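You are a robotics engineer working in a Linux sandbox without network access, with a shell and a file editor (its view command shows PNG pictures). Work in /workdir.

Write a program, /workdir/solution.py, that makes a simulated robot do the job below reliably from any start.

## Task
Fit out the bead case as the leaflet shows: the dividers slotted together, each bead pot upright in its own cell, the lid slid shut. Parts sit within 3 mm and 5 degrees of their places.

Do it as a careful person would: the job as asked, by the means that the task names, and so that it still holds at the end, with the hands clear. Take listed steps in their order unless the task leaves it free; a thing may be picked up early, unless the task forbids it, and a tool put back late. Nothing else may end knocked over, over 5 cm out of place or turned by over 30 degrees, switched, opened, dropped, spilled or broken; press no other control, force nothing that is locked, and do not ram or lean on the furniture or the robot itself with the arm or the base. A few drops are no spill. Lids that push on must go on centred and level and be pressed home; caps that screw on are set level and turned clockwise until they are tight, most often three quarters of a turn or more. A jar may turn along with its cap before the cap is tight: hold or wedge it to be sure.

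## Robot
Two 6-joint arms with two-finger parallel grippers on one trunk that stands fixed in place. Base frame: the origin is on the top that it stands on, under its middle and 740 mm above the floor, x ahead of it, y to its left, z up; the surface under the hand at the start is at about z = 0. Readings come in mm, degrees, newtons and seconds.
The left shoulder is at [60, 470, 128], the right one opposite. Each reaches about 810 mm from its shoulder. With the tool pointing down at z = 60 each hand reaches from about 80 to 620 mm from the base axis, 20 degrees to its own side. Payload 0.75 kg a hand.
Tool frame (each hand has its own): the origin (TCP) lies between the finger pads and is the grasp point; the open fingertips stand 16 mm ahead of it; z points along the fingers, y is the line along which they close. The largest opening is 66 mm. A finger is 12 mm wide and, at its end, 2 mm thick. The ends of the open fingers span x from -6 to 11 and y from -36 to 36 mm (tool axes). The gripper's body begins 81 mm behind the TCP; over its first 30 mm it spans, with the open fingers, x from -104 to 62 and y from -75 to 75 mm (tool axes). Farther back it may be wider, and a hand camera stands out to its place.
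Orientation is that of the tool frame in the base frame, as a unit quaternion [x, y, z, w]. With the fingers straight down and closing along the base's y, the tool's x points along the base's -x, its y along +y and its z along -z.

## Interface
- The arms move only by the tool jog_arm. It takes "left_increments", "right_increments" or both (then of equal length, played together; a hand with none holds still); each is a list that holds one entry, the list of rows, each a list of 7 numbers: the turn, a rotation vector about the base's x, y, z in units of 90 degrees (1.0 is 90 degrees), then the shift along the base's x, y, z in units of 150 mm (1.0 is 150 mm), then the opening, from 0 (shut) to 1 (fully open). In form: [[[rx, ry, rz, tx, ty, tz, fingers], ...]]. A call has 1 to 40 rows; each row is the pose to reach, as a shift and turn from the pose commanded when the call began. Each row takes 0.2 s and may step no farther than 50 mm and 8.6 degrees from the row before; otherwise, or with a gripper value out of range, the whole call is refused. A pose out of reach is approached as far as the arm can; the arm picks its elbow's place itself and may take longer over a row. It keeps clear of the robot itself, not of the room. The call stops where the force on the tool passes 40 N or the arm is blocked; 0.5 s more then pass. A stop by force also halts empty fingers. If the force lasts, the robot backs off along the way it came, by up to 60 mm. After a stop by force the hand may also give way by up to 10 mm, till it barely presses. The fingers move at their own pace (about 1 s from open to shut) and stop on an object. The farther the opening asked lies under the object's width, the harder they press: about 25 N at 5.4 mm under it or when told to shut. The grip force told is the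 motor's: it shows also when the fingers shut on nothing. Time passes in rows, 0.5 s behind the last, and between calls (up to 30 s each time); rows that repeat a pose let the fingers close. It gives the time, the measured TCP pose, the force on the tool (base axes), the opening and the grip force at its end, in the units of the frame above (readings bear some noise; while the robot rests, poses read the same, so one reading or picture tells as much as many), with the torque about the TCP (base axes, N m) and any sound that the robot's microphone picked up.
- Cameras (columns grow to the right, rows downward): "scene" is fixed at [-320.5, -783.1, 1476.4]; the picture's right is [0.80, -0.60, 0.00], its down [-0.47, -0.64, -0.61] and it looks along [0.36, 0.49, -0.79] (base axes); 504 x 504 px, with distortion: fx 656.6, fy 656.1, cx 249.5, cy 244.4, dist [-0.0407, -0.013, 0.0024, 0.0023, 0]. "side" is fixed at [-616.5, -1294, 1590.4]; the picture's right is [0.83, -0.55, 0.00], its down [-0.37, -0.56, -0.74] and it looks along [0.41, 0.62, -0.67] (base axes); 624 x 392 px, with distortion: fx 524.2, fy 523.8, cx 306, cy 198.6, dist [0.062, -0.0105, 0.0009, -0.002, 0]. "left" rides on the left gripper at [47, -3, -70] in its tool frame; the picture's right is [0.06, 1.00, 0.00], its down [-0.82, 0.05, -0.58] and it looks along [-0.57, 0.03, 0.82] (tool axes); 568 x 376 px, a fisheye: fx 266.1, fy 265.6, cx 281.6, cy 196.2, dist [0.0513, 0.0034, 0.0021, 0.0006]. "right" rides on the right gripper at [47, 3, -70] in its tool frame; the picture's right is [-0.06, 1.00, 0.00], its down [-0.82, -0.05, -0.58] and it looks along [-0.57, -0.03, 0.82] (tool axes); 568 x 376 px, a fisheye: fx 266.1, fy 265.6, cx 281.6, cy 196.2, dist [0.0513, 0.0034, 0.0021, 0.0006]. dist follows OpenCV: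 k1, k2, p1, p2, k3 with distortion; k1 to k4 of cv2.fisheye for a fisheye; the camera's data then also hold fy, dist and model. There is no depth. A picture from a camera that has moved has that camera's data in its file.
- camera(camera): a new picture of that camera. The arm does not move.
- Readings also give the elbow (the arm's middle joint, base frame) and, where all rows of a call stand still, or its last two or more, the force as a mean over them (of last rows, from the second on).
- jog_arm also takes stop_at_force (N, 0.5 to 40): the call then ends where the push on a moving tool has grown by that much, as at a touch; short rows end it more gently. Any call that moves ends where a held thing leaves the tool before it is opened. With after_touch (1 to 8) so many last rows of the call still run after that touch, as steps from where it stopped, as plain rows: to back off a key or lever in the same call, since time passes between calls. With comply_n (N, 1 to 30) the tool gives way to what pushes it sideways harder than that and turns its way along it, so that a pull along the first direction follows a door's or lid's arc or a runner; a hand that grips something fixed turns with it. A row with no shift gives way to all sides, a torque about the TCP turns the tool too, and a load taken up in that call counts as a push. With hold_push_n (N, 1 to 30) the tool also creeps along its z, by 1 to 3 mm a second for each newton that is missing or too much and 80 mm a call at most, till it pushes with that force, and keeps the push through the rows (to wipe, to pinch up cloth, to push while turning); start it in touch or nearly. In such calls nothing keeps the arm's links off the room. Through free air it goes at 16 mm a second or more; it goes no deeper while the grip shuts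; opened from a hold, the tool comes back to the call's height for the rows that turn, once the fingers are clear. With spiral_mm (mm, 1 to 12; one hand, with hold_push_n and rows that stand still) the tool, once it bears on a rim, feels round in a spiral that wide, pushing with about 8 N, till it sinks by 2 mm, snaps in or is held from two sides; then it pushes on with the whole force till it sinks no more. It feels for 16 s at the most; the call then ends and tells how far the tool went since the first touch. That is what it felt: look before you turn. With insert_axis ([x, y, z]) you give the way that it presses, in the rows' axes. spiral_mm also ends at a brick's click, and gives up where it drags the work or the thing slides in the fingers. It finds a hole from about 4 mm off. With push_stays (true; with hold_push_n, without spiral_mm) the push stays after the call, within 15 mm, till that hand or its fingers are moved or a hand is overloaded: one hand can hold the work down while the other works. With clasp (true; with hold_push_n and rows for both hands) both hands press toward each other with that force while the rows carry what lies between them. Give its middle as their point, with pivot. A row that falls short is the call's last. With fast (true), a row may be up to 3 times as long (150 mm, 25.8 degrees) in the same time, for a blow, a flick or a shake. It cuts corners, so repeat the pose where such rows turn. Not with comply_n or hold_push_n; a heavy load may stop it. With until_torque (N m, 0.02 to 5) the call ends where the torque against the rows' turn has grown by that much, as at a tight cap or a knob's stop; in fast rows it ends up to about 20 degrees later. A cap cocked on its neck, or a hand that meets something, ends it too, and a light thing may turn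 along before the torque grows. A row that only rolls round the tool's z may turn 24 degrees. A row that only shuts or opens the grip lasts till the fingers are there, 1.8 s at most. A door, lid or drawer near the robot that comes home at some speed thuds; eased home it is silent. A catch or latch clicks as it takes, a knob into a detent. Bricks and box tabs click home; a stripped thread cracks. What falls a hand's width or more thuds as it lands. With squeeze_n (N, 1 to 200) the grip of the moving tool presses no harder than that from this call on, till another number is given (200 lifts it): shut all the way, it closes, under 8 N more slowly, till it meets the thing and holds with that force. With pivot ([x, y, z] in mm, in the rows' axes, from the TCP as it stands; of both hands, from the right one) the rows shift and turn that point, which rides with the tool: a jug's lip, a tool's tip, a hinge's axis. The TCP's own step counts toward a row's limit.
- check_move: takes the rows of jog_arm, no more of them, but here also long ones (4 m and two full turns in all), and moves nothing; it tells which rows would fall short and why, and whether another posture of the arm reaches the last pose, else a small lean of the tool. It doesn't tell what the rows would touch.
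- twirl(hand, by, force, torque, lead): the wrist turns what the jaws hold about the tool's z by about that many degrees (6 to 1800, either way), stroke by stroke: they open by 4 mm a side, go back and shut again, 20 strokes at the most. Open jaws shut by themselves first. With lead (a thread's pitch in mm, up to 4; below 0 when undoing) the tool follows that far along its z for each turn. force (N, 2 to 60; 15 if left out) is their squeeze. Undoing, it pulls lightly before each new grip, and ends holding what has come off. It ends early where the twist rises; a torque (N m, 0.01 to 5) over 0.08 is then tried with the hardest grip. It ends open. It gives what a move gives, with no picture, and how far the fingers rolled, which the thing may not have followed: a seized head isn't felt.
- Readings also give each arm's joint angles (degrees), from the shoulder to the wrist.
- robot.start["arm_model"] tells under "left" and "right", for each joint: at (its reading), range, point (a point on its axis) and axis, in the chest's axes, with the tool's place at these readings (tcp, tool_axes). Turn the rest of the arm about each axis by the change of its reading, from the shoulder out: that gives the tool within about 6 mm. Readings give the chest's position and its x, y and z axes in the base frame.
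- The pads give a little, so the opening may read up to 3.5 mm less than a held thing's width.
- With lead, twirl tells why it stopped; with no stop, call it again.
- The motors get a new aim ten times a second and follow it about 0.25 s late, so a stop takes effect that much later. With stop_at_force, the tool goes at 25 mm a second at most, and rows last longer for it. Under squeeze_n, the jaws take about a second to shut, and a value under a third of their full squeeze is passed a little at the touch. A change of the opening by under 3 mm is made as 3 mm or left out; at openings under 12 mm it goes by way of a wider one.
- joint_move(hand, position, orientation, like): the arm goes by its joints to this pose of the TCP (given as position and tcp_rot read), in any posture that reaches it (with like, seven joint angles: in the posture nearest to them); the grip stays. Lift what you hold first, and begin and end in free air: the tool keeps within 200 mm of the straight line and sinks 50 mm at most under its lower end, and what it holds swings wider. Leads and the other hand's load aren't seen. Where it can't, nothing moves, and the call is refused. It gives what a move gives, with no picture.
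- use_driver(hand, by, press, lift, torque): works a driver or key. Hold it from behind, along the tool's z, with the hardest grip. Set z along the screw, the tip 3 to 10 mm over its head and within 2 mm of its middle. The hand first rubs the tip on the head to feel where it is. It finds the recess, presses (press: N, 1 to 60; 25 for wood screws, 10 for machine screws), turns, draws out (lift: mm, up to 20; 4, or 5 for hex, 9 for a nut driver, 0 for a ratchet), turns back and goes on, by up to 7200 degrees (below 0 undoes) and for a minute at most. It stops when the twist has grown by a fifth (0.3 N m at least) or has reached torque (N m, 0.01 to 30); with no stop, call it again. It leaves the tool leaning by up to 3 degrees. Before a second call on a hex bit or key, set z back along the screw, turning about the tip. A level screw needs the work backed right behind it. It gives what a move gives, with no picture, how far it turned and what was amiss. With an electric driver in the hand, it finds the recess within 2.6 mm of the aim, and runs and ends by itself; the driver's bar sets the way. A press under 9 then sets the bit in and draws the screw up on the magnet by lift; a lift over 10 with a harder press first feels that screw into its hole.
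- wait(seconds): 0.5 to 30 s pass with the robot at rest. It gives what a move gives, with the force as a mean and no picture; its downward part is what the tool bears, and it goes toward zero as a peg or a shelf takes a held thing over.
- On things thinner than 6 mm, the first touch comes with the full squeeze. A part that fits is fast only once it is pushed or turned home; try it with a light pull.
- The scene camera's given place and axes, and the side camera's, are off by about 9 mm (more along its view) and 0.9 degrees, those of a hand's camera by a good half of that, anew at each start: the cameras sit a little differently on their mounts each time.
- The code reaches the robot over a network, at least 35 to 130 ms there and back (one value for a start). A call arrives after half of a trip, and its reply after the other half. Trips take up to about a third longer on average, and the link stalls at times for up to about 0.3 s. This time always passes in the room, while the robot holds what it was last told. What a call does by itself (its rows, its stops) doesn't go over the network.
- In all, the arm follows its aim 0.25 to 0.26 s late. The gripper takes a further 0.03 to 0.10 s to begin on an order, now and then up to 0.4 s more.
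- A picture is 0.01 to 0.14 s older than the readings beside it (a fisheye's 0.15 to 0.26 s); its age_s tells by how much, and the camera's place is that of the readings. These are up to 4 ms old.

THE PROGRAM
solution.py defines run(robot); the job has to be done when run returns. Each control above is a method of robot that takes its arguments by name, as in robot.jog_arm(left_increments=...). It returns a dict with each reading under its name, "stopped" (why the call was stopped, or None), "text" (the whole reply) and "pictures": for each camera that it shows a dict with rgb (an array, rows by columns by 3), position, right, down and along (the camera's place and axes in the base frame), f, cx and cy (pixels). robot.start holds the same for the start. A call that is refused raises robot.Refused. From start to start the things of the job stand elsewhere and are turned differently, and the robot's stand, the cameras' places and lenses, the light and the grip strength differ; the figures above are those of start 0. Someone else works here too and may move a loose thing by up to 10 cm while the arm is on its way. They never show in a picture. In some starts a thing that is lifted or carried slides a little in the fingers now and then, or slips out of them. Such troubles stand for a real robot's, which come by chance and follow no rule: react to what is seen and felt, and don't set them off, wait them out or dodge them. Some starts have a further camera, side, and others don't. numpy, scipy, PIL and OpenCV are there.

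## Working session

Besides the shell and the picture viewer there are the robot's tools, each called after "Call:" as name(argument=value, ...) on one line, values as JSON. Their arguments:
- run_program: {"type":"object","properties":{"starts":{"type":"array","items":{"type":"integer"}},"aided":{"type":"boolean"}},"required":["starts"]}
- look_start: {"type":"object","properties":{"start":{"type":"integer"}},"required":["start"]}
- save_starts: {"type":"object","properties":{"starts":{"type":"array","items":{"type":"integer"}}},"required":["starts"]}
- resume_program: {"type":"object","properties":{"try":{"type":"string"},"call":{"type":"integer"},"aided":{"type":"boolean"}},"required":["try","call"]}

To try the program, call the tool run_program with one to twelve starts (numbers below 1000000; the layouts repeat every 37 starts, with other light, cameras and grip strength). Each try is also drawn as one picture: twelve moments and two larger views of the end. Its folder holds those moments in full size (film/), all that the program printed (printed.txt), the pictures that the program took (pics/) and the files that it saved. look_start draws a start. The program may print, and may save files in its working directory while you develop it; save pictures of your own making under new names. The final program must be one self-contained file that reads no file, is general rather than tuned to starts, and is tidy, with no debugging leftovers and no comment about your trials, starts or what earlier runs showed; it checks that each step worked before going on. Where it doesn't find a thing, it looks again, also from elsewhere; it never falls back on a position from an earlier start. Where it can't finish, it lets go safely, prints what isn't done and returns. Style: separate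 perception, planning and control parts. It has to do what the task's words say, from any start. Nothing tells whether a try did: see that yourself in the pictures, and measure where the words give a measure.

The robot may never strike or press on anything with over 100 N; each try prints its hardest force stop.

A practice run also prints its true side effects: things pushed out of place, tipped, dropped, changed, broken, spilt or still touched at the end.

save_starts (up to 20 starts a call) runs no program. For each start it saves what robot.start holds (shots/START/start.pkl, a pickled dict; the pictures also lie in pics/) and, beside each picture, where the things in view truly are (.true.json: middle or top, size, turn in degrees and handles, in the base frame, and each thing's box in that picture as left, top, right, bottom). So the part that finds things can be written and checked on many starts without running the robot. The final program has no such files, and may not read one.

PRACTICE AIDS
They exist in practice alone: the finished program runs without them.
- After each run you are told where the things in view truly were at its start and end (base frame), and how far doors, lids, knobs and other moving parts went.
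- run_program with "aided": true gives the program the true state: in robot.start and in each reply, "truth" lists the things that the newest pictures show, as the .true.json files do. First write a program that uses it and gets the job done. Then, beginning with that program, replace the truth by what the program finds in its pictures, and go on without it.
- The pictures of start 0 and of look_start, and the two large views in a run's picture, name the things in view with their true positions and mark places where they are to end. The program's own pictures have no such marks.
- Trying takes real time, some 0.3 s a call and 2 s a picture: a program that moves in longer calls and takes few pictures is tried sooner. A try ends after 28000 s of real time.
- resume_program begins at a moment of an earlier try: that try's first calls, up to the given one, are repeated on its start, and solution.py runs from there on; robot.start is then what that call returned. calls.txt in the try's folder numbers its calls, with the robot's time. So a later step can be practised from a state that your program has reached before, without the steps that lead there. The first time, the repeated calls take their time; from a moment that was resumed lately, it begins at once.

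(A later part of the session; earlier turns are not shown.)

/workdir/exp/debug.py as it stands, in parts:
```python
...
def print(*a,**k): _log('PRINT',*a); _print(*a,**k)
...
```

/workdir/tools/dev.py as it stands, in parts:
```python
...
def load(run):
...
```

```bash
cd /workdir && cat src/60_control.py src/70_scout.py
```

```text
# ======================================================================================
# Control
# ======================================================================================

SAG = np.array([0, -0.148, -0.148, 0, 0, 0])
FRICTION = np.array([0.25, 0.3, 0.45, 0.12, 0.13, 0.42])
LOADED_FRICTION = np.array([0, 0.065, 0, 0, 0, 0])
ROW_SHIFT, ROW_TURN, MOST_ROWS = 48.0, 8.3, 40


class Link:
    """The line to the robot; hands each reply's readings to the world model."""

    def __init__(self, robot, world):
        self.robot, self.world = robot, world
        world.note(robot.start)

    def call(self, name, **arguments):
        try:
            reply = getattr(self.robot, name)(**arguments)
        except self.robot.Refused as refusal:
            raise Trouble(f"{name} was refused: {refusal}") from refusal
        if "left_position" in reply:
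            self.world.note(reply)
        return reply


class Drive:
    """Moves one arm in the space of its joint readings and makes up for sag and joint friction."""

    def __init__(self, link, wrist):
        self.link, self.wrist, self.arm = link, wrist, wrist.arm
        self.aim, self.adrift = self.arm.forward(wrist.q), True
        self.opening = min(wrist.gap, FULL_GAP)
        self.bias, self.grit = np.zeros(6), np.ones(6)

    def rows(self, aims, opening):
        rows = [[*untwist(pose @ inverse(self.aim))[:3] / 90, *(pose - self.aim)[:3, 3] / 150, opening / FULL_GAP] for pose in aims]
        return {self.wrist.side + "_increments": [rows]}

    def permits(self, postures, opening):
        """Asks the robot whether the arm could go through some postures."""
        way = [*np.linspace(self.wrist.q, postures[0], 9)[1:], *postures[1:]]
        reply = self.link.call("check_move", **self.rows([self.arm.forward(self.resting(q)) for q in way], opening))
        return "fall short" not in reply["text"]

    def play(self, aims):
        """Sends commanded poses as rows."""
        poses, last = [], self.aim
        for pose in aims:
            distance, angle = apart(last, pose)
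            count = max(1, math.ceil(distance / ROW_SHIFT), math.ceil(angle / ROW_TURN))
            poses += [between(last, pose, (k + 1) / count) for k in range(count)]
            last = pose
        while poses:
            chunk = [poses.pop(0)]
            while poses and len(chunk) < MOST_ROWS and apart(self.aim, poses[0])[1] < 170:
                chunk.append(poses.pop(0))
            reply = self.link.call("jog_arm", **self.rows(chunk, self.opening))
            hitch = reply["stopped"] or next((key for key in reply if "out of reach" in key), None)
            if hitch:
                self.aim, self.adrift = self.arm.forward(self.resting(self.wrist.q)), True
                raise Trouble(f"the {self.wrist.side} arm stopped: {hitch}")
            self.aim = chunk[-1]

    def resting(self, q):
        """The command under which the arm rests at some readings."""
        return q + SAG * self.arm.loads(q) + self.bias

    def follow(self, path, learn):
        """Leads each joint by its friction, then rests the aim where no joint creeps on."""
        path, aims = np.array([self.wrist.q, *path]), []
        for k in range(1, len(path)):
            way = np.clip((path[min(k + 1, len(path) - 1)] - path[max(k - 2, 0)]) / 0.1, -1, 1)
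            aims.append(self.resting(path[k]) + way * (FRICTION + LOADED_FRICTION * self.arm.loads(path[k])) * self.grit)
        self.play([self.arm.forward(q) for q in (*aims, aims[-1], *[self.resting(path[-1])] * 3)])
        if learn:
            miss = np.clip(path[-1] - self.wrist.q, -0.5, 0.5) * np.abs(way)
            self.bias += 0.12 * miss
            self.grit = np.clip(self.grit + 0.15 * miss * way, 0.4, 2.0)

    def set_fingers(self, opening):
        self.opening = opening
        self.play([self.aim] * 3)

    def anchor(self):
        """Gives the arm an absolute aim, so that later increments start from a known pose."""
        q = self.resting(self.wrist.q)
        q += max(0, 30 - q[2]) * np.array([0, -0.7, 1, 0, -0.3, 0])
        aim = self.arm.forward(q)
        self.link.call("joint_move", hand=self.wrist.side, position=aim[:3, 3].tolist(),
                       orientation=Rotation.from_matrix(aim[:3, :3]).as_quat().tolist(), like=np.insert(q, 2, 0).tolist())
        self.aim, self.adrift = aim, False


def eased(count):
    """Shares of a way, in steps that begin and end gently."""
    return (1 - np.cos(np.linspace(0, math.pi, count + 1)[1:])) / 2


class Hand:
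    """One arm with its gripper and camera, moved to true poses in the room."""

    def __init__(self, link, planner, side):
        self.link, self.planner, self.side, self.world = link, planner, side, link.world
        self.wrist = self.world.wrists[side]
        self.drive = Drive(link, self.wrist)

    @property
    def load(self):
        return next((thing for thing in self.world.parts if thing.carrier is self.wrist), None)

    def picture(self):
        return View(self.world, self.side, self.link.call("camera", camera=self.side)["pictures"][self.side])

    def follow(self, path, touching=False):
        try:
            self.drive.follow(path, learn=not touching)
        except Trouble:
            self.link.call("wait", seconds=1.0)
            raise
        finally:
            self.check_hold()

    def travel(self, q, gap=FULL_GAP):
        """Goes through free air to a posture; empty fingers open to the gap on the way."""
        if self.drive.adrift:
            self.drive.anchor()
        load, path = self.load, []
        corners = self.planner.path(self.side, q, self.wrist.gap if load else max(gap, self.wrist.gap), load)
        for a, b in zip(corners, corners[1:]):
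            shares = eased(1 + len(self.planner.line(self.side, a, b, 22 if load else 28)))
            path += [a + (b - a) * share for share in shares]
        self.drive.opening = self.drive.opening if load else gap
        self.follow(path or [q])

    def travel_to(self, pose, gap=FULL_GAP):
        q = self.wrist.readings(pose)
        if q is None or q[2] < 22:
            raise Trouble(f"the {self.side} hand cannot reach that far")
        self.travel(q, gap)

    def park(self):
        rest = self.planner.rest(self.side)
        if np.abs(self.wrist.q - rest).max() > 4:
            self.travel(rest)

    def slide(self, pose, step=9.0, touching=False):
        """Moves the tool on a straight line."""
        here = self.wrist.pose()
        distance, angle = apart(here, pose)
        count = max(1, math.ceil(distance / step), math.ceil(angle / 3))
        path = [self.wrist.readings(between(here, pose, share)) for share in eased(count)]
        if any(q is None for q in path):
            raise Trouble(f"the {self.side} hand cannot reach that far")
        self.follow(path, touching)

    def miss(self, pose):
        """How far the fingertips or the load are from where a tool pose puts them: across and up."""
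        here, load = self.wrist.pose(), self.load
        points = apply(inverse(here) @ load.pose(), load.shape.skin) if load else TIP[None]
        errors = apply(here, points) - apply(pose, points)
        return np.linalg.norm(errors[:, :2], axis=1).max(), errors[np.argmax(np.abs(errors[:, 2])), 2]

    def settle(self, pose, across=0.9, up=1.8, tries=5):
        """Goes to a pose and corrects until the joints have come to rest near enough to it."""
        for _ in range(tries):
            miss = self.miss(pose)
            if miss[0] < across and abs(miss[1]) < up:
                break
            self.slide(pose)

    def lift(self, height):
        """Goes straight up, or as far up as the arm reaches."""
        for share in (1.0, 0.8, 0.6, 0.4):
            pose = shift(z=height * share) @ self.wrist.pose()
            q = self.wrist.readings(pose)
            if q is not None and q[2] > 23:
                return self.slide(pose, touching=True)

    def check_hold(self):
        load = self.load
        if load and not 0.8 * handling(load).width - 2 < self.wrist.gap < handling(load).width + 3:
            load.lose()
            raise Trouble(f"the {load.name} is not in the fingers")

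    def grasp(self, thing, spin, grip):
        """Shuts the fingers; they centre the part between them."""
        off = untwist(inverse(thing.pose() @ spin @ grip) @ self.wrist.pose()) * (0, 1, 0, 1, 0, 1)
        self.drive.set_fingers(0.0)
        thing.put(self.wrist.pose() @ inverse(grip @ twist(off)), free_doubt(0.3, 0.6), self.wrist)
        thing.loosen((0, 1.5, 0, 1, 0, 1))
        self.check_hold()
# ======================================================================================
# The job: looking around
# ======================================================================================

STANDING_ROAMS = [level_doubt(0.1, 0.05, 0.02), level_doubt(4, 2), level_doubt(18, 9)]
LYING_ROAMS = [lying_doubt(0.3, 0.5), lying_doubt(5, 5)]
HELD_ROAMS = [(0.1, 0.3, 0.1, 0.15, 0.05, 0.15), (0.7, 5, 0.7, 3, 0.3, 3), (2, 18, 2, 9, 0.5, 9)]
OVERVIEWS = (("right", -40), ("left", 100), ("right", -220), ("left", 280))


class Scout:
    """Takes the cameras to where they can find, measure and check things."""

    def __init__(self, world, planner, hands):
        self.world, self.planner, self.hands, self.blank = world, planner, hands, {}

    def look(self, hand):
        """Takes a picture; pots that it shows to be gone from their places count as lost."""
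        view, world = hand.picture(), self.world
        for pot in world.pots if world.lid.carrier is None else ():
            if pot.local is not None and pot.carrier in (None, world.case) and apart(view.camera(), pot.pose())[0] < 330:
                paint = world.paint(view, pot)
                if paint is not None and pot.colour.distance(paint) > 3.5 and not ((fit := world.see(view, pot, 1)) and fit.quality > 0.3):
                    pot.lose()
        return view

    def visit(self, side, target, merit, distances, **options):
        """Brings a camera to the best place that it can get to for a look at a target."""
        for q in self.planner.vantages(self.blank[side], target, merit, distances, **options)[:4]:
            try:
                self.hands[side].travel(q)
                return self.look(self.hands[side])
            except Trouble as trouble:
                print("Looking from elsewhere:", trouble)
        return None

    def alone(self, side):
        self.hands[self.world.other(side)].park()
        return self.hands[side]

    def calibrate(self):
        """Finds the case and learns both arms' errors from views of it."""
        world, case, views = self.world, self.world.case, []
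        for hand in self.hands.values():
            hand.park()
        for side, y in OVERVIEWS * 2:
            if case.local is None:
                hand = self.alone(side)
                hand.travel(hand.wrist.arm.solve(shift(290, y, 270) @ downward()))
                view = self.own_fingers(hand)
                world.find_case(view, 315, y)
        if case.local is None:
            raise Trouble("the case was not found")
        for side in sorted(SIDES, key=lambda side: side != view.side):
            views += self.study_case(self.alone(side))
        for view in views:
            view.develop(world.gains[view.side])
        x, y = case.pose()[:2, 3]
        mosaic = Mosaic(world, views, (x - 280, x + 280, y - 600, y + 600), 5.0)
        poses = mosaic.sweep(world.board, BOARD_TOP, heading(case.pose()) + np.arange(-6, 7, 2), 3)
        if not world.adopt(world.board, [(pose, level_doubt(6, 1.5)) for pose in poses], views, good=0.6, looks=6):
            raise Trouble("the board was not found")
        world.recalibrate(views)
        self.planner.explored = True
        return views

    def own_fingers(self, hand):
        """Takes a picture and learns from it how the camera sits on the hand."""
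        view = self.blank[hand.side] = hand.picture()
        self.world.see_fingers(view)
        return view

    def study_case(self, hand, wanted=8):
        """Looks at the case from above, then in postures that differ as much as may be."""
        world, case, views, postures = self.world, self.world.case, [], []
        middle = apply(case.pose(), (0, 0, 40))
        above = shift(middle[0] - 15, middle[1] + math.copysign(60, hand.wrist.arm.shoulder[1]), 270) @ downward()
        hand.travel(next(q for share in np.linspace(0, 1, 9) if (q := self.planner.reach(
            hand.side, between(above, hand.wrist.pose(q=self.planner.rest(hand.side)), share))) is not None))
        view = self.own_fingers(hand)

        def merit(view):
            novelty = min(np.linalg.norm((view.q - q) * (2, 1.5, 1, 1, 1, 0.5)) for q in postures)
            return min(view.locate(apply(case.pose(), case.shape.skin))[1].mean(), 0.85) + 0.001 * min(novelty, 25 * len(postures) + 25)

        for _ in range(2 * wanted):
            postures.append(hand.wrist.q)
            if view and (fit := world.see(view, case, 0.58)) and fit.quality >= 0.58:
                world.balance(view)
                views.append(view)
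                if len(views) == wanted:
                    return views
            view = self.visit(hand.side, apply(case.pose(), (0, 0, 40)), merit, (200, 290), slant=20)
        raise Trouble(f"the {hand.side} camera does not show the case well")

    def cover(self, points, views, distances):
        """Adds views until each of the points has been seen from near, as far as the arms allow."""
        def shown(view):
            rays = points - view.camera()[:3, 3]
            length = np.linalg.norm(rays, axis=1)
            near = (length < 1.25 * distances[1]) & (rays[:, 2] < -0.68 * length)
            return near & view.locate(points + (0, 0, 20))[1] & view.locate(points, self.world.screen(view, None))[1]

        views, unseen = list(views), np.ones(len(points), bool)
        for view in views:
            unseen &= ~shown(view)
        while unseen.any():
            first = points[unseen][np.argmin(points[unseen, 1])]
            around = unseen & (np.linalg.norm(points - first, axis=1) < 170)
            side = SIDES[bool(points[around, 1].mean() < 0)]
            self.alone(side)
            view = self.visit(side, points[around].mean(0), lambda view: shown(view) @ (unseen + 2.0 * around), distances)
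            unseen &= np.linalg.norm(points - first, axis=1) > 45
            if view:
                views.append(view)
                unseen &= ~shown(view)
        return views

    def search(self, views=()):
        """Finds the parts whose places are not known: near where they were, then everywhere, then closer."""
        world = self.world
        for radius, distances in ((135, (210, 270)), (math.inf, (270, 330)), (math.inf, (190, 240))):
            missing = [thing for thing in world.parts if thing.local is None]
            points = apply(world.board.pose(), lattice(np.arange(-240, 241, 30), np.arange(-420, 511, 30), [15]))
            points = points[Solids(self.planner.fixtures()).distances(points).min(0) > 5]
            points = points[Solids(world.placed()).distances(points).min(0) > 8]
            if radius < math.inf:
                places = [thing.last_seen[:2] for thing in missing if thing.last_seen is not None]
                points = points[[any(math.dist(point[:2], place) < radius for place in places) for point in points]]
            if missing and len(points):
                low, high = points.min(0) - 50, points.max(0) + 50
                seen, views = self.cover(points, views, distances), ()
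                if seen:
                    world.find(missing, seen, (low[0], high[0], low[1], high[1]))
        missing = [thing.name for thing in world.parts if thing.local is None]
        if missing:
            raise Trouble("not found: " + ", ".join(missing))

    def watch(self, side, things, distances=(170, 300), **options):
        """Brings a camera to where it measures some things best."""
        middle = np.mean([apply(thing.pose(), thing.shape.middle) for thing in things], 0)
        return self.visit(side, middle, lambda view: -sum(self.world.vagueness(view, thing) for thing in things),
                          distances, slant=35, aside=0.6, **options)

    def confirm(self, views, thing):
        """Whether the views show a thing about where it is expected; None if it is out of their sight."""
        enough = 0.38 if is_pot(thing) else 0.5 if thing is self.world.case else 0.28
        roams = HELD_ROAMS if isinstance(thing.carrier, Wrist) else LYING_ROAMS if lean(thing.pose()) > 30 else STANDING_ROAMS
        quality = self.world.follow(views, thing, roams if thing is self.world.case or roams is HELD_ROAMS else roams[:2], enough)
        return None if quality is None else quality >= enough

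    def take_stock(self, things):
        """Looks from above where the case is, and whether those of the things that were put in it are still there."""
        world, case = self.world, self.world.case
        things = [thing for thing in things if thing.carrier is case]
        free = [side for side in SIDES if self.hands[side].load is None]
        for side in sorted(free, key=lambda side: side != self.nearest_side(case)) * 2:
            if len(free) == 2:
                self.alone(side)
            view = self.watch(side, [case, *things], (170, 240))
            if view and (self.confirm([view], case) or world.find_case(view, *case.pose()[:2, 3])):
                for thing in things:
                    if thing.local is not None and self.confirm([view], thing) is False and is_pot(thing):
                        thing.lose()
                return
        raise Trouble("the case does not show")

    def nearest_side(self, thing):
        return min(SIDES, key=lambda side: np.linalg.norm(self.world.wrists[side].arm.shoulder - thing.pose()[:3, 3]))

    def examine_lying(self, pot):
        """Takes a close look at a pot on its side to be sure which end is the cap."""
        side, evidence = self.nearest_side(pot), 0.0
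        self.alone(side)
        for _ in range(3):
            view = self.watch(side, [pot], (150, 200))
            if view is None or pot.local is None:
                raise Trouble(f"the {pot.name} does not show")
            pose = pot.pose()
            if not self.world.adopt(pot, [(pose @ flip, lying_doubt(3, 10)) for flip in (turn(), turn(x=180))], [view], 0.33):
                pot.lose()
                raise Trouble(f"the {pot.name} has been moved")
            evidence = evidence * np.sign(pose[:3, 2] @ pot.pose()[:3, 2]) + self.world.cap_evidence(view, pot)
            if evidence < 0:
                pot.put(pot.pose() @ turn(x=180), lying_doubt(1.5, 3))
                evidence = -evidence
            if evidence > 1.5:
                break
```

```bash
cd /workdir && cat src/80_job.py; cat exp/debug.py; cat tools/mk.sh tools/tr.sh tools/ed.py
```

```text
# ======================================================================================
# The job: fitting out the case
# ======================================================================================

ATTEMPTS = 10
SEATED_MM, SEATED_DEGREES = 1.8, 3.5


class Job:
    def __init__(self, robot):
        self.world = world = World({side: Arm(side, robot.start) for side in SIDES})
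        self.planner = Planner(world, lambda side, *way: self.hands[side].drive.permits(*way))
        link = Link(robot, world)
        self.hands = {side: Hand(link, self.planner, side) for side in SIDES}
        self.scout = Scout(world, self.planner, self.hands)
        self.steps = dict([*zip(world.long, LONG_SLOTS), *zip(world.short, SHORT_SLOTS), *zip(world.pots, CELLS),
                           (world.lid, LID_SHUT)])
        self.settings = dict.fromkeys(self.steps, -1)

    def prepare(self):
        self.scout.search(self.scout.calibrate())
        for thing in (*self.world.long, *self.world.short, self.world.lid):
            self.planner.note_stand(thing)

    def offset(self, thing, place):
        """How far a part is from a place in the case, in mm and degrees."""
        relation = inverse(self.world.case.pose() @ place) @ thing.pose()
        if thing.shape.slim and abs(relation[1, 3]) < 5:
            relation[1, 3] = 0
        angle = lean(relation) if is_pot(thing) else min(apart(spin, relation)[1] for spin in handling(thing).spins)
        return np.linalg.norm(relation[:3, 3]), angle

    def seated(self, thing):
        """Whether a part sits in its place; the bar eases a little with each time that it was set there."""
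        if thing.carrier is not self.world.case:
            return False
        distance, angle = self.offset(thing, self.steps[thing])
        return distance < min(SEATED_MM + 0.2 * self.settings[thing], 2.7) and angle < SEATED_DEGREES

    def plan(self, thing):
        case = self.world.case.pose()
        if is_pot(thing):
            waystations = self.planner.pot_waystations(thing)
        else:
            kin = next(group for group in (self.world.long, self.world.short, [thing]) if thing in group)
            waystations = [case @ self.steps[other] for other in kin if other is not thing and not self.seated(other)]
            waystations += [self.planner.stands[thing][0]] * (thing.shape.slim and thing.carrier is not None)
        return self.planner.route(thing, case @ self.steps[thing], waystations)

    def fit(self, thing):
        """Brings a part to its place, by as many moves and new tries as it takes."""
        upset = False
        for _ in range(ATTEMPTS):
            if self.seated(thing):
                return
            try:
                if upset:
                    self.withdraw()
                    self.scout.take_stock(self.world.pots if is_pot(thing) else [thing])
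                upset = False
                if not self.seated(thing):
                    self.move(thing)
            except Trouble as trouble:
                print(f"Trying the {thing.name} again:", trouble)
                upset = True
        if not self.seated(thing):
            raise Trouble(f"the {thing.name} cannot be brought to its place")

    def move(self, thing):
        """Brings a part to its place or one move nearer to it."""
        held = isinstance(thing.carrier, Wrist)
        if not held:
            self.scout.search()
            if is_pot(thing) and 30 < lean(thing.pose()) < 150:
                self.scout.examine_lying(thing)
        move = self.plan(thing)
        hand = self.scout.alone(move.side)
        if not held:
            self.pick(hand, thing, move)
        if thing is self.world.lid:
            self.slide_in(hand, thing, move)
        else:
            self.set_down(hand, thing, move)

    def withdraw(self):
        """Brings low hands straight up; empty fingers open a little first."""
        for hand in self.hands.values():
            load = hand.load
            points = apply(load.pose(), load.shape.skin) if load else apply(hand.wrist.pose(), TIP[None])
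            if not load and hand.drive.opening == 0:
                hand.drive.set_fingers(max(hand.wrist.gap + 6, 14))
            if points[:, 2].min() < SAFE_HEIGHT - 4 and not (load is self.world.lid and self.lid_engaged()):
                hand.lift(SAFE_HEIGHT + 5 - points[:, 2].min())

    def pick(self, hand, thing, move):
        grip, planned = move.take.spin @ move.grip, thing.pose()
        self.planner.failures.append((hand.side, planned @ grip))
        above_top = apply(planned, thing.shape.skin)[:, 2].max() - apply(planned @ grip, TIP)[2] + 9
        hand.travel_to(shift(z=move.take.rise) @ planned @ grip, move.take.gap)
        for height in (above_top, 0):
            view = self.scout.look(hand)
            if thing.carrier is self.world.case:
                self.scout.confirm([view], self.world.case)
            if thing.local is not None and not self.scout.confirm([view], thing):
                thing.lose()
            if any(part.local is None for part in self.world.parts) or apart(planned, thing.pose())[0] > 8:
                raise Trouble("something has been moved")
            hand.slide(shift(z=height) @ thing.pose() @ grip)
            hand.settle(shift(z=height) @ thing.pose() @ grip, 1.2, 1.5 if height == 0 else 3)
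        hand.grasp(thing, move.take.spin, move.grip)
        if not (thing is self.world.lid and self.lid_engaged()):
            hand.lift(move.take.rise)
        self.planner.failures.pop()

    def measure(self, thing, *hands):
        """Sees how a held part sits in the fingers and where the case is."""
        views = [self.scout.look(hand) for hand in hands]
        if self.scout.confirm(views, self.world.case) is False:
            raise Trouble("the case does not show where it was")
        if not self.scout.confirm(views, thing):
            raise Trouble(f"the {thing.name} does not show in the fingers")

    def set_down(self, hand, thing, move):
        world, helper = self.world, self.hands[self.world.other(hand.side)]
        inside = world.ground(move.pose[:3, 3]) > BOARD_TOP
        support = world.case if inside else world.board
        place = inverse(support.pose()) @ move.pose

        def goal(height):
            return shift(z=height) @ support.pose() @ place @ move.leave.spin @ inverse(thing.pose()) @ hand.wrist.pose()

        hand.travel_to(goal(move.leave.rise))
        eyes = [hand]
        if not is_pot(thing) and self.scout.watch(helper.side, [thing, world.case], other_at=[hand.wrist.readings(goal(0))]):
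            eyes = [helper, hand]
        self.measure(thing, *eyes)
        if np.greater(apart(move.grip, inverse(thing.pose()) @ hand.wrist.pose()), (4, 5)).any():
            raise Trouble(f"the {thing.name} sits otherwise in the fingers than planned")
        for height in (28, 5) if is_pot(thing) else (57, 48, 39, 31, 20):
            held = inverse(hand.wrist.pose()) @ thing.pose()
            hand.slide(goal(height), 5.0)
            self.measure(thing, *eyes)
            if apart(held, inverse(hand.wrist.pose()) @ thing.pose())[1] > (4.0 if is_pot(thing) else 2.0):
                raise Trouble(f"the {thing.name} has caught on something")
            hand.settle(goal(height), 0.8, 2.5, 4)
        hand.slide(goal(-1.0), 5.0, touching=True)
        hand.settle(goal(-1.0), 1.0, 2.0, 3)
        self.measure(thing, *eyes)
        pose = thing.pose()
        hand.drive.set_fingers(move.leave.gap)
        if is_pot(thing):
            pose = shift(*(pose - support.pose() @ place)[:2, 3]) @ support.pose() @ place
        thing.put(pose, free_doubt(1.0, 1.0) if not is_pot(thing) else level_doubt(1.5, 0.1, 0.25), support if inside else None)
        self.settings[thing] += inside
        hand.lift(move.leave.rise)
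        self.measure(thing, *eyes)

    def lid_out(self):
        """How far the lid is from being shut, along its grooves."""
        return -(inverse(self.world.case.pose() @ LID_SHUT) @ self.world.lid.pose())[1, 3]

    def lid_engaged(self):
        lid = self.world.lid
        return lid.local is not None and self.lid_out() < LID_AT_MOUTH - 2 and self.offset(lid, shift(y=-self.lid_out()) @ LID_SHUT)[0] < 5

    def lid_goal(self, hand, out, height):
        return self.world.case.pose() @ shift(0, -out, height) @ LID_SHUT @ inverse(self.world.lid.pose()) @ hand.wrist.pose()

    def brace(self, helper):
        """Sets the fingertips behind the case, which would otherwise slide away before the lid."""
        case = self.world.case
        helper.travel_to(case.pose() @ shift(0, 12, 45) @ BRACE)
        for away in (shift(0, 7, 18), shift(0, 2, 0)):
            self.scout.confirm([self.scout.look(helper)], case)
            helper.slide(case.pose() @ away @ BRACE)
        helper.settle(case.pose() @ BRACE, 1.0, 3.0)

    def slide_in(self, hand, lid, move):
        world, helper = self.world, self.hands[self.world.other(hand.side)]
        goal = functools.partial(self.lid_goal, hand)
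        if not self.lid_engaged():
            hand.travel_to(goal(LID_AT_MOUTH + 14, 25))
            self.scout.watch(helper.side, [lid, world.case], other_at=[hand.wrist.readings(goal(LID_AT_MOUTH, 0))])
            for out in (LID_AT_MOUTH + 9, LID_AT_MOUTH + 5):
                self.measure(lid, helper, hand)
                hand.slide(goal(out, MOUTH_MIDDLE))
                hand.settle(goal(out, MOUTH_MIDDLE), 1.2, 1.5)
            self.measure(lid, helper, hand)
        self.brace(helper)
        try:
            if not self.lid_engaged():
                self.enter(hand, helper)
            self.push_home(hand, helper)
            hand.slide(hand.wrist.pose(), touching=True)
            pose = lid.pose()
            hand.drive.set_fingers(move.leave.gap)
            lid.put(pose, free_doubt(1, 0.5), world.case)
            hand.lift(45)
        finally:
            helper.slide(shift(0, 10, 45) @ helper.wrist.pose(), touching=True)
        self.measure(lid, helper, hand)

    def enter(self, hand, helper):
        """Leads the lid's nose over the sill and under the lips of the grooves."""
        goal = functools.partial(self.lid_goal, hand)
        for _ in range(4):
            self.measure(self.world.lid, helper, hand)
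            hand.settle(goal(LID_AT_MOUTH + 2.5, MOUTH_MIDDLE), 1.0, 1.0, 8)
            for out, height in ((LID_AT_MOUTH - 4, MOUTH_MIDDLE), (LID_AT_MOUTH - 14, 1.2)):
                hand.slide(goal(out, height), 2.0, touching=True)
                self.measure(self.world.lid, helper, hand)
            if self.lid_out() < LID_AT_MOUTH - 6:
                return
            hand.slide(goal(LID_AT_MOUTH + 6, MOUTH_MIDDLE), touching=True)
        raise Trouble("the lid does not enter its grooves")

    def push_home(self, hand, helper):
        """Pushes the lid on in stages, and a little harder where it lags."""
        beyond = 4.0
        while (out := self.lid_out()) > 0.8 and beyond < 18:
            aim = max(out - 45, 0)
            hand.slide(self.lid_goal(hand, aim - beyond, 0.8), 5.0, touching=True)
            self.measure(self.world.lid, helper, hand)
            beyond += 4 * (out - self.lid_out() < 5)

    def let_go(self, hand):
        """Lays a held part down at a free place; a lid in its grooves stays there."""
        load, tool, solids = hand.load, hand.wrist.pose(), self.planner.obstacles(hand.load)
        points = apply(load.pose(), load.shape.skin)
        foot = (*points[:, :2].mean(0), points[:, 2].min() - 1)
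        places = [] if load is self.world.lid and self.lid_engaged() else self.planner.free_places(load)
        poses = [shift(*place[:3, 3] - foot) @ tool for place in places]
        rooms = [(self.planner.clearance(hand.side, q, hand.wrist.gap, solids, apply(inverse(tool), points)), k)
                 for k, pose in enumerate(poses) if (q := self.planner.reach(hand.side, pose)) is not None]
        if rooms:
            hand.travel_to(shift(z=SAFE_HEIGHT) @ poses[max(rooms)[1]])
            hand.slide(poses[max(rooms)[1]], touching=True)
        hand.drive.set_fingers(hand.wrist.gap + 10)
        load.put(load.pose(), free_doubt(2, 2))

    def clear_away(self):
        """Leaves both hands empty and out of the way, as far as that can be done."""
        steps = [self.withdraw, *(functools.partial(self.let_go, hand) for hand in self.hands.values() if hand.load),
                 self.withdraw, *(hand.park for hand in self.hands.values())]
        for step in steps:
            try:
                step()
            except Trouble as trouble:
                print("While clearing away:", trouble)

    def run(self):
        world = self.world
        try:
            self.prepare()
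            for group in (world.long + world.short, world.pots, [world.lid]):
                for _ in range(3):
                    if not all(map(self.seated, group)):
                        for thing in group:
                            self.fit(thing)
                        self.scout.take_stock(group)
        except Trouble as trouble:
            print("Giving up:", trouble)
        self.clear_away()
        undone = [thing.name for thing in self.steps if not self.seated(thing)]
        print("Not done: " + ", ".join(undone) if undone else "Done.")


def run(robot):
    Job(robot).run()
import pickle as _pk, time as _tm, os as _os, traceback as _tb
RESUME=None
STOP=None
_F=open('trace.txt','w') if __name__!='x' else None
class _S: calls=0; quiet=0; last=None; t0=_tm.time(); canv={}; truth={}; pic=0
def _log(*a):
    if a==('   -',): return
    _F.write('%3d t%4.0f c%3.0f  '%(_S.calls,_S.last['time'] if _S.last else 0,_tm.process_time())+' '.join(str(x) for x in a)+'\n'); _F.flush()
_print=print
def print(*a,**k): _log('PRINT',*a); _print(*a,**k)
def _r(v,n=1): return '['+' '.join('%.*f'%(n,x) for x in np.ravel(v))+']'
class Rec:
    def __init__(s,robot): s._r=robot; s.start=robot.start; s.Refused=robot.Refused; s.log=[('start',None,robot.start)]; _S.last=robot.start if 'time' in robot.start else None
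    def __getattr__(s,n):
        def f(**k):
            _S.calls+=1
            r=getattr(s._r,n)(**k)
            if 'left_position' in r: _S.last=r
            if r.get('stopped'): _log('STOPPED',r['stopped'])
            if n!='camera':
                for key in r:
                    if 'sound' in key or 'hear' in key or 'microphone' in key: _log('SOUND',key,r[key])
            if n=='camera': _S.pic=_S.calls; _S.truth=r.get('truth') or []
            s.log.append((n,k,{a:b for a,b in r.items() if a!='pictures'})); return r
        return f
def _canvas(rgb,sc=2):
    im=rgb[:,:,::-1].astype(np.float32)/255
    im=(np.clip(im/np.percentile(im,95),0,1)**0.8*255).astype(np.uint8)
    return np.ascontiguousarray(cv2.resize(im,None,fx=sc,fy=sc,interpolation=cv2.INTER_CUBIC))
def _rel(w,t):
    p=inverse(w.case.pose())@t.pose()
    if t is w.case: return _r(untwist(inverse(w.board.pose())@t.pose())[2:]) if w.board.local is not None else ''
    return _r(p[:3,3])+(' ax'+_r(np.degrees(p[:3,2][:2])) if is_pot(t) else ' rot'+_r(untwist(turn(z=-90*round(heading(p)/90))@p)[:3]))
def _true(w,t):
    tr=_S.truth or []; c=[x for x in tr if 'bead case' in x['name'] and x['centre'][2]<80]
    if c and t is w.case: return 'TRUE'+_r(c[0]['centre'],0)+' yaw%d'%(c[0]['yaw']+90)
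    if not c or t is w.board: return ''
    C=shift(*c[0]['centre'])@turn(z=c[0]['yaw']+90)@shift(z=-29); p=apply(inverse(w.case.pose()),t.pose()[:3,3])
    o=[x for x in tr if t.name.split()[0] in x['name'].split() and 'board' not in x['name']]
    if not o: return ''
    x=min(o,key=lambda x:np.linalg.norm(apply(inverse(C),x['centre'])-p)); return 'TRUE'+_r(apply(inverse(C),x['centre'])-(0,0,11*(t is w.lid)),0)+' yaw%d tilt%d'%(x['yaw']-c[0]['yaw'],x['tilt'])
_follow=World.follow
def _draw(w,view,thing):
    if not hasattr(view,'im'): view.im=_canvas(view.data['rgb'])
    tr=Trace(view.picture,thing.shape,inverse(view.camera())@thing.pose(),w.screen(view,thing))
    for u in ((tr.pixels+.5)*2-.5).round().astype(int): view.im[max(u[1],0):u[1]+2,max(u[0],0):u[0]+1]=(0,255,255) if thing is w.case else (255,0,255)
    cv2.imwrite('v%03d.jpg'%getattr(view,'num',0),view.im,[1,88])
_picture=Hand.picture
def picture(h):
    v=_picture(h); v.num=_S.pic; w=h.world; car={id(w.case):'case',**{id(x):k for k,x in w.wrists.items()}}
    _S.moments[v.num]=dict(side=v.side,mean=w.belief.mean.copy(),cov=w.belief.cov.astype(np.float32),gains=dict(w.gains),things=[(t.local,car.get(id(t.carrier))) for t in (w.case,w.board,*w.parts)],wr={k:(x.q,x.gap) for k,x in w.wrists.items()},truth=_S.truth,data={**v.data,'rgb':cv2.imencode('.png',v.data['rgb'])[1]})
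    _pk.dump(_S.moments.pop(v.num),open('m%03d.pkl'%v.num,'wb')); return v
_S.moments={}
Hand.picture=picture
_see=World.see; _S.qs=[]
def see(w,view,thing,*a):
    f=_see(w,view,thing,*a); _S.qs.append(view.side[0]+('%.2f'%f.quality if f else '-')); return f
World.see=see
def follow(w,views,thing,*a):
    _S.qs=[]; p0=thing.pose(); q=_follow(w,views,thing,*a)
    if thing is not w.case or q is None or q<.65 or apart(p0,thing.pose())[0]>.5: _log('  see',thing.name,'%.2f'%q if q is not None else None,','.join(_S.qs),_rel(w,thing),_true(w,thing))
    for v in views: _draw(w,v,thing)
    return q
World.follow=follow
_adopt=World.adopt
def adopt(w,thing,guesses,views,*a,**k):
    _S.quiet+=1
    try: q=_adopt(w,thing,guesses,views,*a,**k)
    finally: _S.quiet-=1
    _log('  adopt',thing.name,'%.2f'%q,len(guesses),_rel(w,thing) if thing.local is not None else None); return q
World.adopt=adopt
def _wrap(cls,name,after=None,before=None):
    f=getattr(cls,name)
    def g(s,*a,**k):
        if before: _log(before(s,*a,**k))
        r=f(s,*a,**k)
        if after: _log(after(s,r,*a,**k))
        return r
    setattr(cls,name,g)
_wrap(Hand,'slide',lambda h,r,p,*a,**k:' slide %s to%s miss%s gap%.1f F%s'%(h.side[0],_r(p[:3,3],0),_r(h.miss(p)),h.wrist.gap,_r(_S.last[h.side+'_ft_force'],0)))
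_wrap(Hand,'travel',lambda h,r,q,*a,**k:' travel %s at%s q%s gap%.1f'%(h.side[0],_r(h.wrist.pose()[:3,3],0),_r(h.wrist.q,0),h.wrist.gap))
_wrap(Drive,'set_fingers',lambda d,r,o:' fingers %.0f -> %.1f'%(o,d.wrist.gap))
_wrap(Planner,'route',lambda p,m,t,*a:'ROUTE %s %s grip%s take(c%.2f gap%d room%.1f) to%s lean%.0f leave(c%.2f gap%d room%.1f)'%(t.name,m.side,_r(m.grip[:3,2],2),m.take.cost,m.take.gap,m.take.room,_r(m.pose[:3,3],0),lean(m.pose),m.leave.cost,m.leave.gap,m.leave.room))
_wrap(Hand,'slide',lambda h,r,*a,**k:'   nose%s'%_r(apply(inverse(h.world.case.pose())@h.load.pose(),[(79,92,0),(-79,92,0)])-[(79,-96,48),(-79,-96,48)]) if h.load is h.world.lid else '   -')
_wrap(World,'cap_evidence',lambda w,r,*a:'  cap %.1f'%r)
def _state(job):
    w=job.world; every=[w.case,w.board,*w.parts]; car={id(w.case):'case',**{id(x):h for h,x in w.wrists.items()}}
    return dict(mean=w.belief.mean,cov=w.belief.cov,gains=w.gains,things=[(t.local,car.get(id(t.carrier)),t.last_seen) for t in every],
      stands=[(p,s.solid) for p,s in job.planner.stands.values()],wr={h:(x.q,x.gap) for h,x in w.wrists.items()},blank={h:(v.data,v.gap) for h,v in job.scout.blank.items()},
      drives={h:{k:v for k,v in x.drive.__dict__.items() if k not in('link','wrist','arm')} for h,x in job.hands.items()},start={k:v for k,v in job._start.items() if k!='pictures'},calls=_S.calls)
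def _restore(job,d):
    w=job.world; w.belief.mean,w.belief.cov,w.gains=d['mean'].copy(),d['cov'].copy(),d['gains']; car={'case':w.case,None:None,**w.wrists}
    for t,(l,c,s) in zip([w.case,w.board,*w.parts],d['things']): t.local,t.carrier,t.last_seen=l,car[c],s
    job.planner.stands={t:(p,Solid(s)) for t,(p,s) in zip(w.parts,d['stands'])}; job.planner.explored=True
    for h in SIDES:
        w.wrists[h].q,w.wrists[h].gap=d['wr'][h][0],d['blank'][h][1]; job.scout.blank[h]=View(w,h,d['blank'][h][0]); w.wrists[h].gap=d['wr'][h][1]; job.hands[h].drive.__dict__.update(d['drives'][h])
    _S.calls=d['calls']
_fit=Job.fit
class _Stop(BaseException): pass
def fit(job,thing,*a,**k):
    if not job.seated(thing):
        _log('=== FIT',thing.name); _pk.dump(_state(job),open('state_%03d.pkl'%_S.calls,'wb'))
        if STOP and thing.name.startswith(STOP): raise _Stop
    return _fit(job,thing,*a,**k)
Job.fit=fit
def run(robot):
    robot=Rec(robot)
    try:
        if RESUME:
            d=_pk.load(open(RESUME,'rb')); robot.start=d['start']; job=Job(robot); _restore(job,d); job.prepare=lambda:None
        else: job=Job(robot)
        job._start=robot.start; job.run()
    except _Stop: pass
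    except Exception: _log(_tb.format_exc()); _print(_tb.format_exc()[-900:])
    finally: _pk.dump(robot.log,open('log.pkl','wb')); _print('real %.0f cpu %.0f calls %d'%(_tm.time()-_S.t0,_tm.process_time(),_S.calls))
#!/bin/bash
# mk.sh [STOP name|-] [RESUME state file]
cd /workdir; python3 tools/build.py solution.py exp/debug.py $EXTRA
[ -n "$1" ] && [ "$1" != "-" ] && sed -i "s|^STOP=None|STOP='$1'|" solution.py
[ -n "$2" ] && sed -i "s|^RESUME=None|RESUME='$2'|" solution.py
python3 -m py_compile solution.py && wc -l solution.py
#!/bin/bash
# tr.sh run from to : compact trace
awk -v a=${2:-0} -v b=${3:-99999} '$1+0>=a && $1+0<=b || $1+0==0' /workdir/runs/$1/trace.txt | sed -E 's/ t *[0-9]+ c *[0-9]+ +/ /; s/long divider /LD/g; s/short divider /SD/g; s/ F\[.*\]$//; s/-0\.0([] ])/0\1/g; s/([ []) *0\.0([] ])/\10\2/g' | cut -c1-175
def sub(p,a,b):
    p='/workdir/'+p; s=open(p).read(); assert s.count(a)==1,(p,s.count(a),a); open(p,'w').write(s.replace(a,b))
def span(p,a,b,new):
    p='/workdir/'+p; s=open(p).read(); i=s.index(a); j=s.index(b,i) if b else len(s); open(p,'w').write(s[:i]+new+s[j:])
```

```bash
cd /workdir && export OMP_NUM_THREADS=1 && cat > /tmp/a.py <<'E'
import pickle,collections,re,sys
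for run in ('022_start34','022_start9','022_start25'):
    L=pickle.load(open(f'runs/{run}/log.pkl','rb'))
    c=collections.Counter()
    for n,k,r in L:
        if n=='check_move':
            c[re.sub(r'[-\d.]+','#',r['text'])[:420]]+=1
    print(run)
    for t,n in c.most_common(5): print(n,t)
E
python3 /tmp/a.py; cat tools/dev.py | head -80; cat tools/t_plan.py
```

```text
022_start34
162 left hand would fall short: row #, # (row #: the arm would meet the robot's body; short by # mm and # degrees; no clear posture reaches the last pose from here; it does with the tool turned by [#, #, #] degrees about the base axes)
51 left hand would fall short: row #, #, #, #, # (row #: joint # at its end (# is at the shoulder); short by # mm and # degrees; no clear posture reaches the last pose from here; it does with the tool turned by [#, #, #] degrees about the base axes)
51 left hand would fall short: row #, # (row #: the arm would meet the robot's body; short by # mm and # degrees; no clear posture reaches the last pose from here)
30 left hand would fall short: row #, #, #, #, # (row #: joint # at its end (# is at the shoulder); short by # mm and # degrees; no clear posture reaches the last pose from here)
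24 left hand would fall short: row #, #, #, #, #, # (row #: joint # at its end (# is at the shoulder); short by # mm and # degrees; no clear posture reaches the last pose from here; it does with the tool turned by [#, #, #] degrees about the base axes)
022_start9
24 left hand would fall short: row #, # (row #: the arm would meet the robot's body; short by # mm and # degrees; another posture of the arm reaches the last pose)
15 left hand would fall short: row #, #, #, #, # (row #: joint # at its end (# is at the shoulder); short by # mm and # degrees; another posture of the arm reaches the last pose)
12 left hand would fall short: row #, # (row #: the arm would meet the robot's body; short by # mm and # degrees; no clear posture reaches the last pose from here; it does with the tool turned by [#, #, #] degrees about the base axes)
3 left hand would fall short: row #, #, #, #, #, # (row #: joint # at its end (# is at the shoulder); short by # mm and # degrees; another posture of the arm reaches the last pose)
3 left hand would fall short: row #, #, #, #, #, #, # (row #: joint # at its end (# is at the shoulder); short by # mm and # degrees; another posture of the arm reaches the last pose)
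022_start25
36 left hand would fall short: row #, # (row #: the arm would meet the robot's body; short by # mm and # degrees; no clear posture reaches the last pose from here)
9 left hand would fall short: row #, #, #, #, # (row #: joint # at its end (# is at the shoulder); short by # mm and # degrees; no clear posture reaches the last pose from here)
6 left hand would fall short: row #, #, #, # (row #: joint # at its end (# is at the shoulder); short by # mm and # degrees; no clear posture reaches the last pose from here)
6 left hand would fall short: row #, # (row #: the arm would meet the robot's body; short by # mm and # degrees; no clear posture reaches the last pose from here; it does with the tool turned by [#, #, #] degrees about the base axes)
3 left hand would fall short: row #, #, #, #, #, # (row #: joint # at its end (# is at the shoulder); short by # mm and # degrees; no clear posture reaches the last pose from here)
import glob,pickle,sys,time
for _f in sorted(glob.glob('/workdir/src/*.py')): exec(compile(open(_f).read(),_f,'exec'))
np.set_printoptions(precision=2,suppress=True,linewidth=180)
class _L: pass
def qof(arm,st,side):
    return arm.joints(st)
def load(run):
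    log=pickle.load(open(run+'/log.pkl','rb')); out=[]; last=None; start=log[0][2]
    if 'arm_model' not in start: start=pickle.load(open('/workdir/shots/0/start.pkl','rb'))
    arms={h:Arm(h,start) for h in('left','right')}
    for k,(kind,a,r) in enumerate(log):
        if 'right_position' in r: last=r
        for c,p in r.get('pictures',{}).items():
            if c in arms: out.append(dict(data=p,side=c,call=k,tag=a.get('tag','') if isinstance(a,dict) else str(a),truth=r.get('truth'),q={h:qof(arms[h],last,h) for h in arms},gap={h:last[h+'_finger_gap'] for h in arms}))
    return start,arms,out
def canvas(rgb,sc=2):
    im=rgb[:,:,::-1].astype(np.float32)/255
    im=(np.clip(im/np.percentile(im,90),0,1)**0.75*255).astype(np.uint8)
    return cv2.resize(im,None,fx=sc,fy=sc,interpolation=cv2.INTER_CUBIC)
def dots(im,px,col=(0,255,255),sc=2):
    for u in ((px+.5)*sc-.5).round().astype(int):
        if 0<=u[0]<im.shape[1] and 0<=u[1]<im.shape[0]: im[u[1]:u[1]+1+(sc>3),u[0]:u[0]+1+(sc>3)]=col
def label(im,t,y=18): cv2.putText(im,t,(5,y),0,0.55,(0,255,255),1)
def sheet(ims,cols,out):
    h=max(i.shape[0] for i in ims);w=max(i.shape[1] for i in ims)
    M=np.zeros(((len(ims)+cols-1)//cols*h,cols*w,3),np.uint8)
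    for k,i in enumerate(ims): M[(k//cols)*h:(k//cols)*h+i.shape[0],(k%cols)*w:(k%cols)*w+i.shape[1]]=i
    cv2.imwrite(out,M)
NOBLOCK=lambda p:np.zeros(len(p),bool)
def cams(name):
    d=pickle.load(open('/workdir/view/cams_%s.pkl'%name,'rb'))
    for v in d['views']: v['pic']=Picture(v['data'],v['gains']); v['pic'].mask_fingers(v['tool'],v['gap'])
    return d['views'],d['base']
def ortho(v,o,ex,ey,nx,ny,step,grid=10):
    P=np.array(o,float)+np.arange(nx)[None,:,None]*step*np.array(ex)+np.arange(ny)[:,None,None]*step*np.array(ey)
    px=v['pic'].project(apply(inverse(v['cam']),P)).astype(np.float32); im=cv2.remap(canvas(v['data']['rgb'],1),px,None,cv2.INTER_CUBIC)
    a=np.dot(o,ex); b=np.dot(o,ey); sx=np.sum(ex) if np.abs(ex).max()==1 else 1; sy=np.sum(ey) if np.abs(ey).max()==1 else 1
    for g in np.arange(np.ceil(a/grid)*grid,a+nx*step,grid):
        X=int(round((g-a)/step)); im[::6,X:X+1]=(255,255,0); cv2.putText(im,'%g'%(g*sx),(X+2,12),0,.35,(0,255,255),1)
    for g in np.arange(np.ceil(b/grid)*grid,b+ny*step,grid):
        Y=int(round((g-b)/step)); im[Y:Y+1,::6]=(255,255,0); cv2.putText(im,'%g'%(g*sy),(2,Y-2),0,.35,(0,255,255),1)
    return im
import json
def truth0(s):
    tr={}
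    for f in glob.glob(f'/workdir/shots/{s}/pics/*.true.json'):
        for t in json.load(open(f))['things']: tr[t['name'] if 'divider' not in t['name'] else t['name']+str(t['centre'][0])]=t
    cy=[t['centre'][1]+{'woo':0,'sli':245,'lon':245,'sho':245}[n[:3]] for n,t in tr.items() if n[:3] in('woo','sli','lon','sho')][0]
    return cy,tr
def world(s):
    start,arms,ps=load('/workdir/runs/012_start%s'%s); w=World(arms); d=pickle.load(open('/workdir/view/world_%s.pkl'%s,'rb')); V=[]
    w.belief.mean,w.belief.cov,w.gains,w.case.local,w.board.local=d['mean'],d['cov'],d['gains'],d['case'],d['board']
    for p in ps:
        for h in SIDES: w.wrists[h].note(p['q'][h],p['gap'][h])
        v=View(w,p['side'],p['data']); v.tag=p['tag']; v.truth=p['truth']
        if p['call']: V.append(v)
    return start,w,V
def survey(name):
    d=pickle.load(open('/workdir/view/survey_%s.pkl'%name,'rb')); w=World({h:Arm(h,d['start']) for h in SIDES}); V=[]
    w.belief.mean,w.belief.cov,w.gains,w.case.local,w.board.local=d['mean'].copy(),d['cov'].copy(),d['gains'],d['case'],d['board']
    for v in d['views']:
        a,b=w.wrists[v['side']],w.wrists[w.other(v['side'])]; a.q,a.gap,b.q,b.gap=v['q'],v['gap'],v['oq'],v['og']; V.append(View(w,v['side'],v['data']))
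    for h in SIDES: w.wrists[h].q,w.wrists[h].gap=d['wr'][h]
    return w,V,d['region']
def moment(run,*nums):
    """world as it was when the last of these pictures was taken, and the views"""
    start=pickle.load(open(run+'/log.pkl','rb'))[0][2]
    if 'arm_model' not in start: start=pickle.load(open('/workdir/shots/%d/start.pkl'%(int(run.rstrip('/').split('start')[1])%37),'rb'))
    w=World({h:Arm(h,start) for h in SIDES}); V=[]
    for n in nums:
        d=pickle.load(open(run+'/m%03d.pkl'%n,'rb')); w.belief.mean,w.belief.cov,w.gains=d['mean'],d['cov'].astype(float)+1e-6*np.eye(len(d['mean'])),d['gains']; car={'case':w.case,None:None,**w.wrists}
        for t,(l,c) in zip([w.case,w.board,*w.parts],d['things']): t.local,t.carrier=l,car[c]
        for h in SIDES: w.wrists[h].q,w.wrists[h].gap=d['wr'][h]
        v=View(w,d['side'],{**d['data'],'rgb':cv2.imdecode(d['data']['rgb'],1)}); v.truth=d['truth']; V.append(v)
    return w,V
exec(open('/workdir/tools/t_pot.py').read().split("if __name__")[0])
from multiprocessing import Pool
def ideal(s):
    st=pickle.load(open(f'shots/{s}/start.pkl','rb')); cy,tr=truth0(s); w=World({h:Arm(h,st) for h in SIDES}); w.note(st); P=Planner(w); d=level_doubt(1,1)
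    w.case.put(shift(305,cy,12),d); w.board.put(shift(325,cy-30,12),d); P.explored=True
    for t,x in zip(w.long+w.short,(62,94,126,158)): t.put(shift(305+x,cy-245,26),d); P.note_stand(t)
    w.lid.put(shift(257,cy-245,20),d); P.note_stand(w.lid)
    for t in w.pots: t.put(truepose(w,tr[t.name.replace(' ',' bead ')],cy),d)
    for h in SIDES: w.wrists[h].note(P.rest(h),66)
    return w,P
def gs(g):
    z=g[:3,2]; return '%d/%d'%(round(np.degrees(np.arctan2(-z[0]-(z[1] if abs(g[1,0])>.5 else 0),-z[2]))),round(np.degrees(np.arcsin(g[2,1]))))
def one(s):
    w,P=ideal(s); c=w.case.pose(); out=['%d'%s]; t0=time.time()
    steps=[(t,p,[c@x for x in sl[k+1:]]) for ts,sl in((w.long,LONG_SLOTS),(w.short,SHORT_SLOTS)) for k,(t,p) in enumerate(zip(ts,sl))]+[(t,p,None) for t,p in zip(w.pots,CELLS)]+[(w.lid,LID_SHUT,[])]
    for t,p,ws in steps:
        o=t.name[:2]+':'
        for n in range(5):
            try:
                t1=time.time(); T=c@p; m=P.route(t,T,P.pot_waystations(t) if ws is None else ws); dt=time.time()-t1; wr=w.wrists[m.side]
                a=t.pose()@m.take.spin@m.grip; b=m.pose@m.leave.spin@m.grip
                q=P.reach(m.side,shift(z=m.take.rise)@a); n1=len(P.path(m.side,q,m.take.gap)); wr.note(P.reach(m.side,a),30); t.put(t.pose(),np.ones(6),wr); wr.note(q,30)
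                q=P.reach(m.side,shift(z=m.leave.rise)@b); n2=len(P.path(m.side,q,35,t)); wr.note(q,30); t.put(m.pose,np.ones(6)); P.path(m.side,P.rest(m.side),66); wr.note(P.rest(m.side),66)
                o+='%s%s[%.0f,%.0f]'%(m.side[0].upper(),gs(m.grip).replace('0/0','') if gs(m.grip)=='0/0' else gs(m.grip),min(m.take.room,9),min(m.leave.room,9))+('t%.0f'%dt if dt>8 else '')
                if m.pose is T: break
                o+='>(%d,%d%s)'%(*m.pose[:2,3],'*' if lean(m.pose)>45 else '')
            except Trouble as e: o+=' FAIL %s'%e; t.put(c@p,np.ones(6)); [w.wrists[h].note(P.rest(h),66) for h in SIDES]; break
        out.append(o)
    print(*out,'T%.0f'%(time.time()-t0),flush=True)
if __name__=='__main__': Pool(2).map(one,[int(s) for s in sys.argv[1:]],1)
```

```bash
cd /workdir; ls runs; ls runs/022_start34 | grep -v '^[mv][0-9]' | head -40
```

```text
003_start8
004_start8
005_start8
006_start8
007_start8
008_start0
008_start3
008_start8
009_start8
010_start3
010_start8
011_start8
012_start0
012_start13
012_start16
012_start2
012_start22
012_start27
012_start32
012_start34
012_start35
012_start4
012_start6
012_start9
013_start8
014_start8
015_start8
016_start8
017_start8
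018_start8
019_start8
020_start8
021_start8
022_start0
022_start13
022_start16
022_start2
022_start25
022_start27
022_start3
022_start34
022_start4
022_start9
calls.txt
film
film.png
log.pkl
pics
printed.txt
solution.py
state_058.pkl
state_105.pkl
state_140.pkl
state_185.pkl
state_233.pkl
state_259.pkl
trace.txt
```

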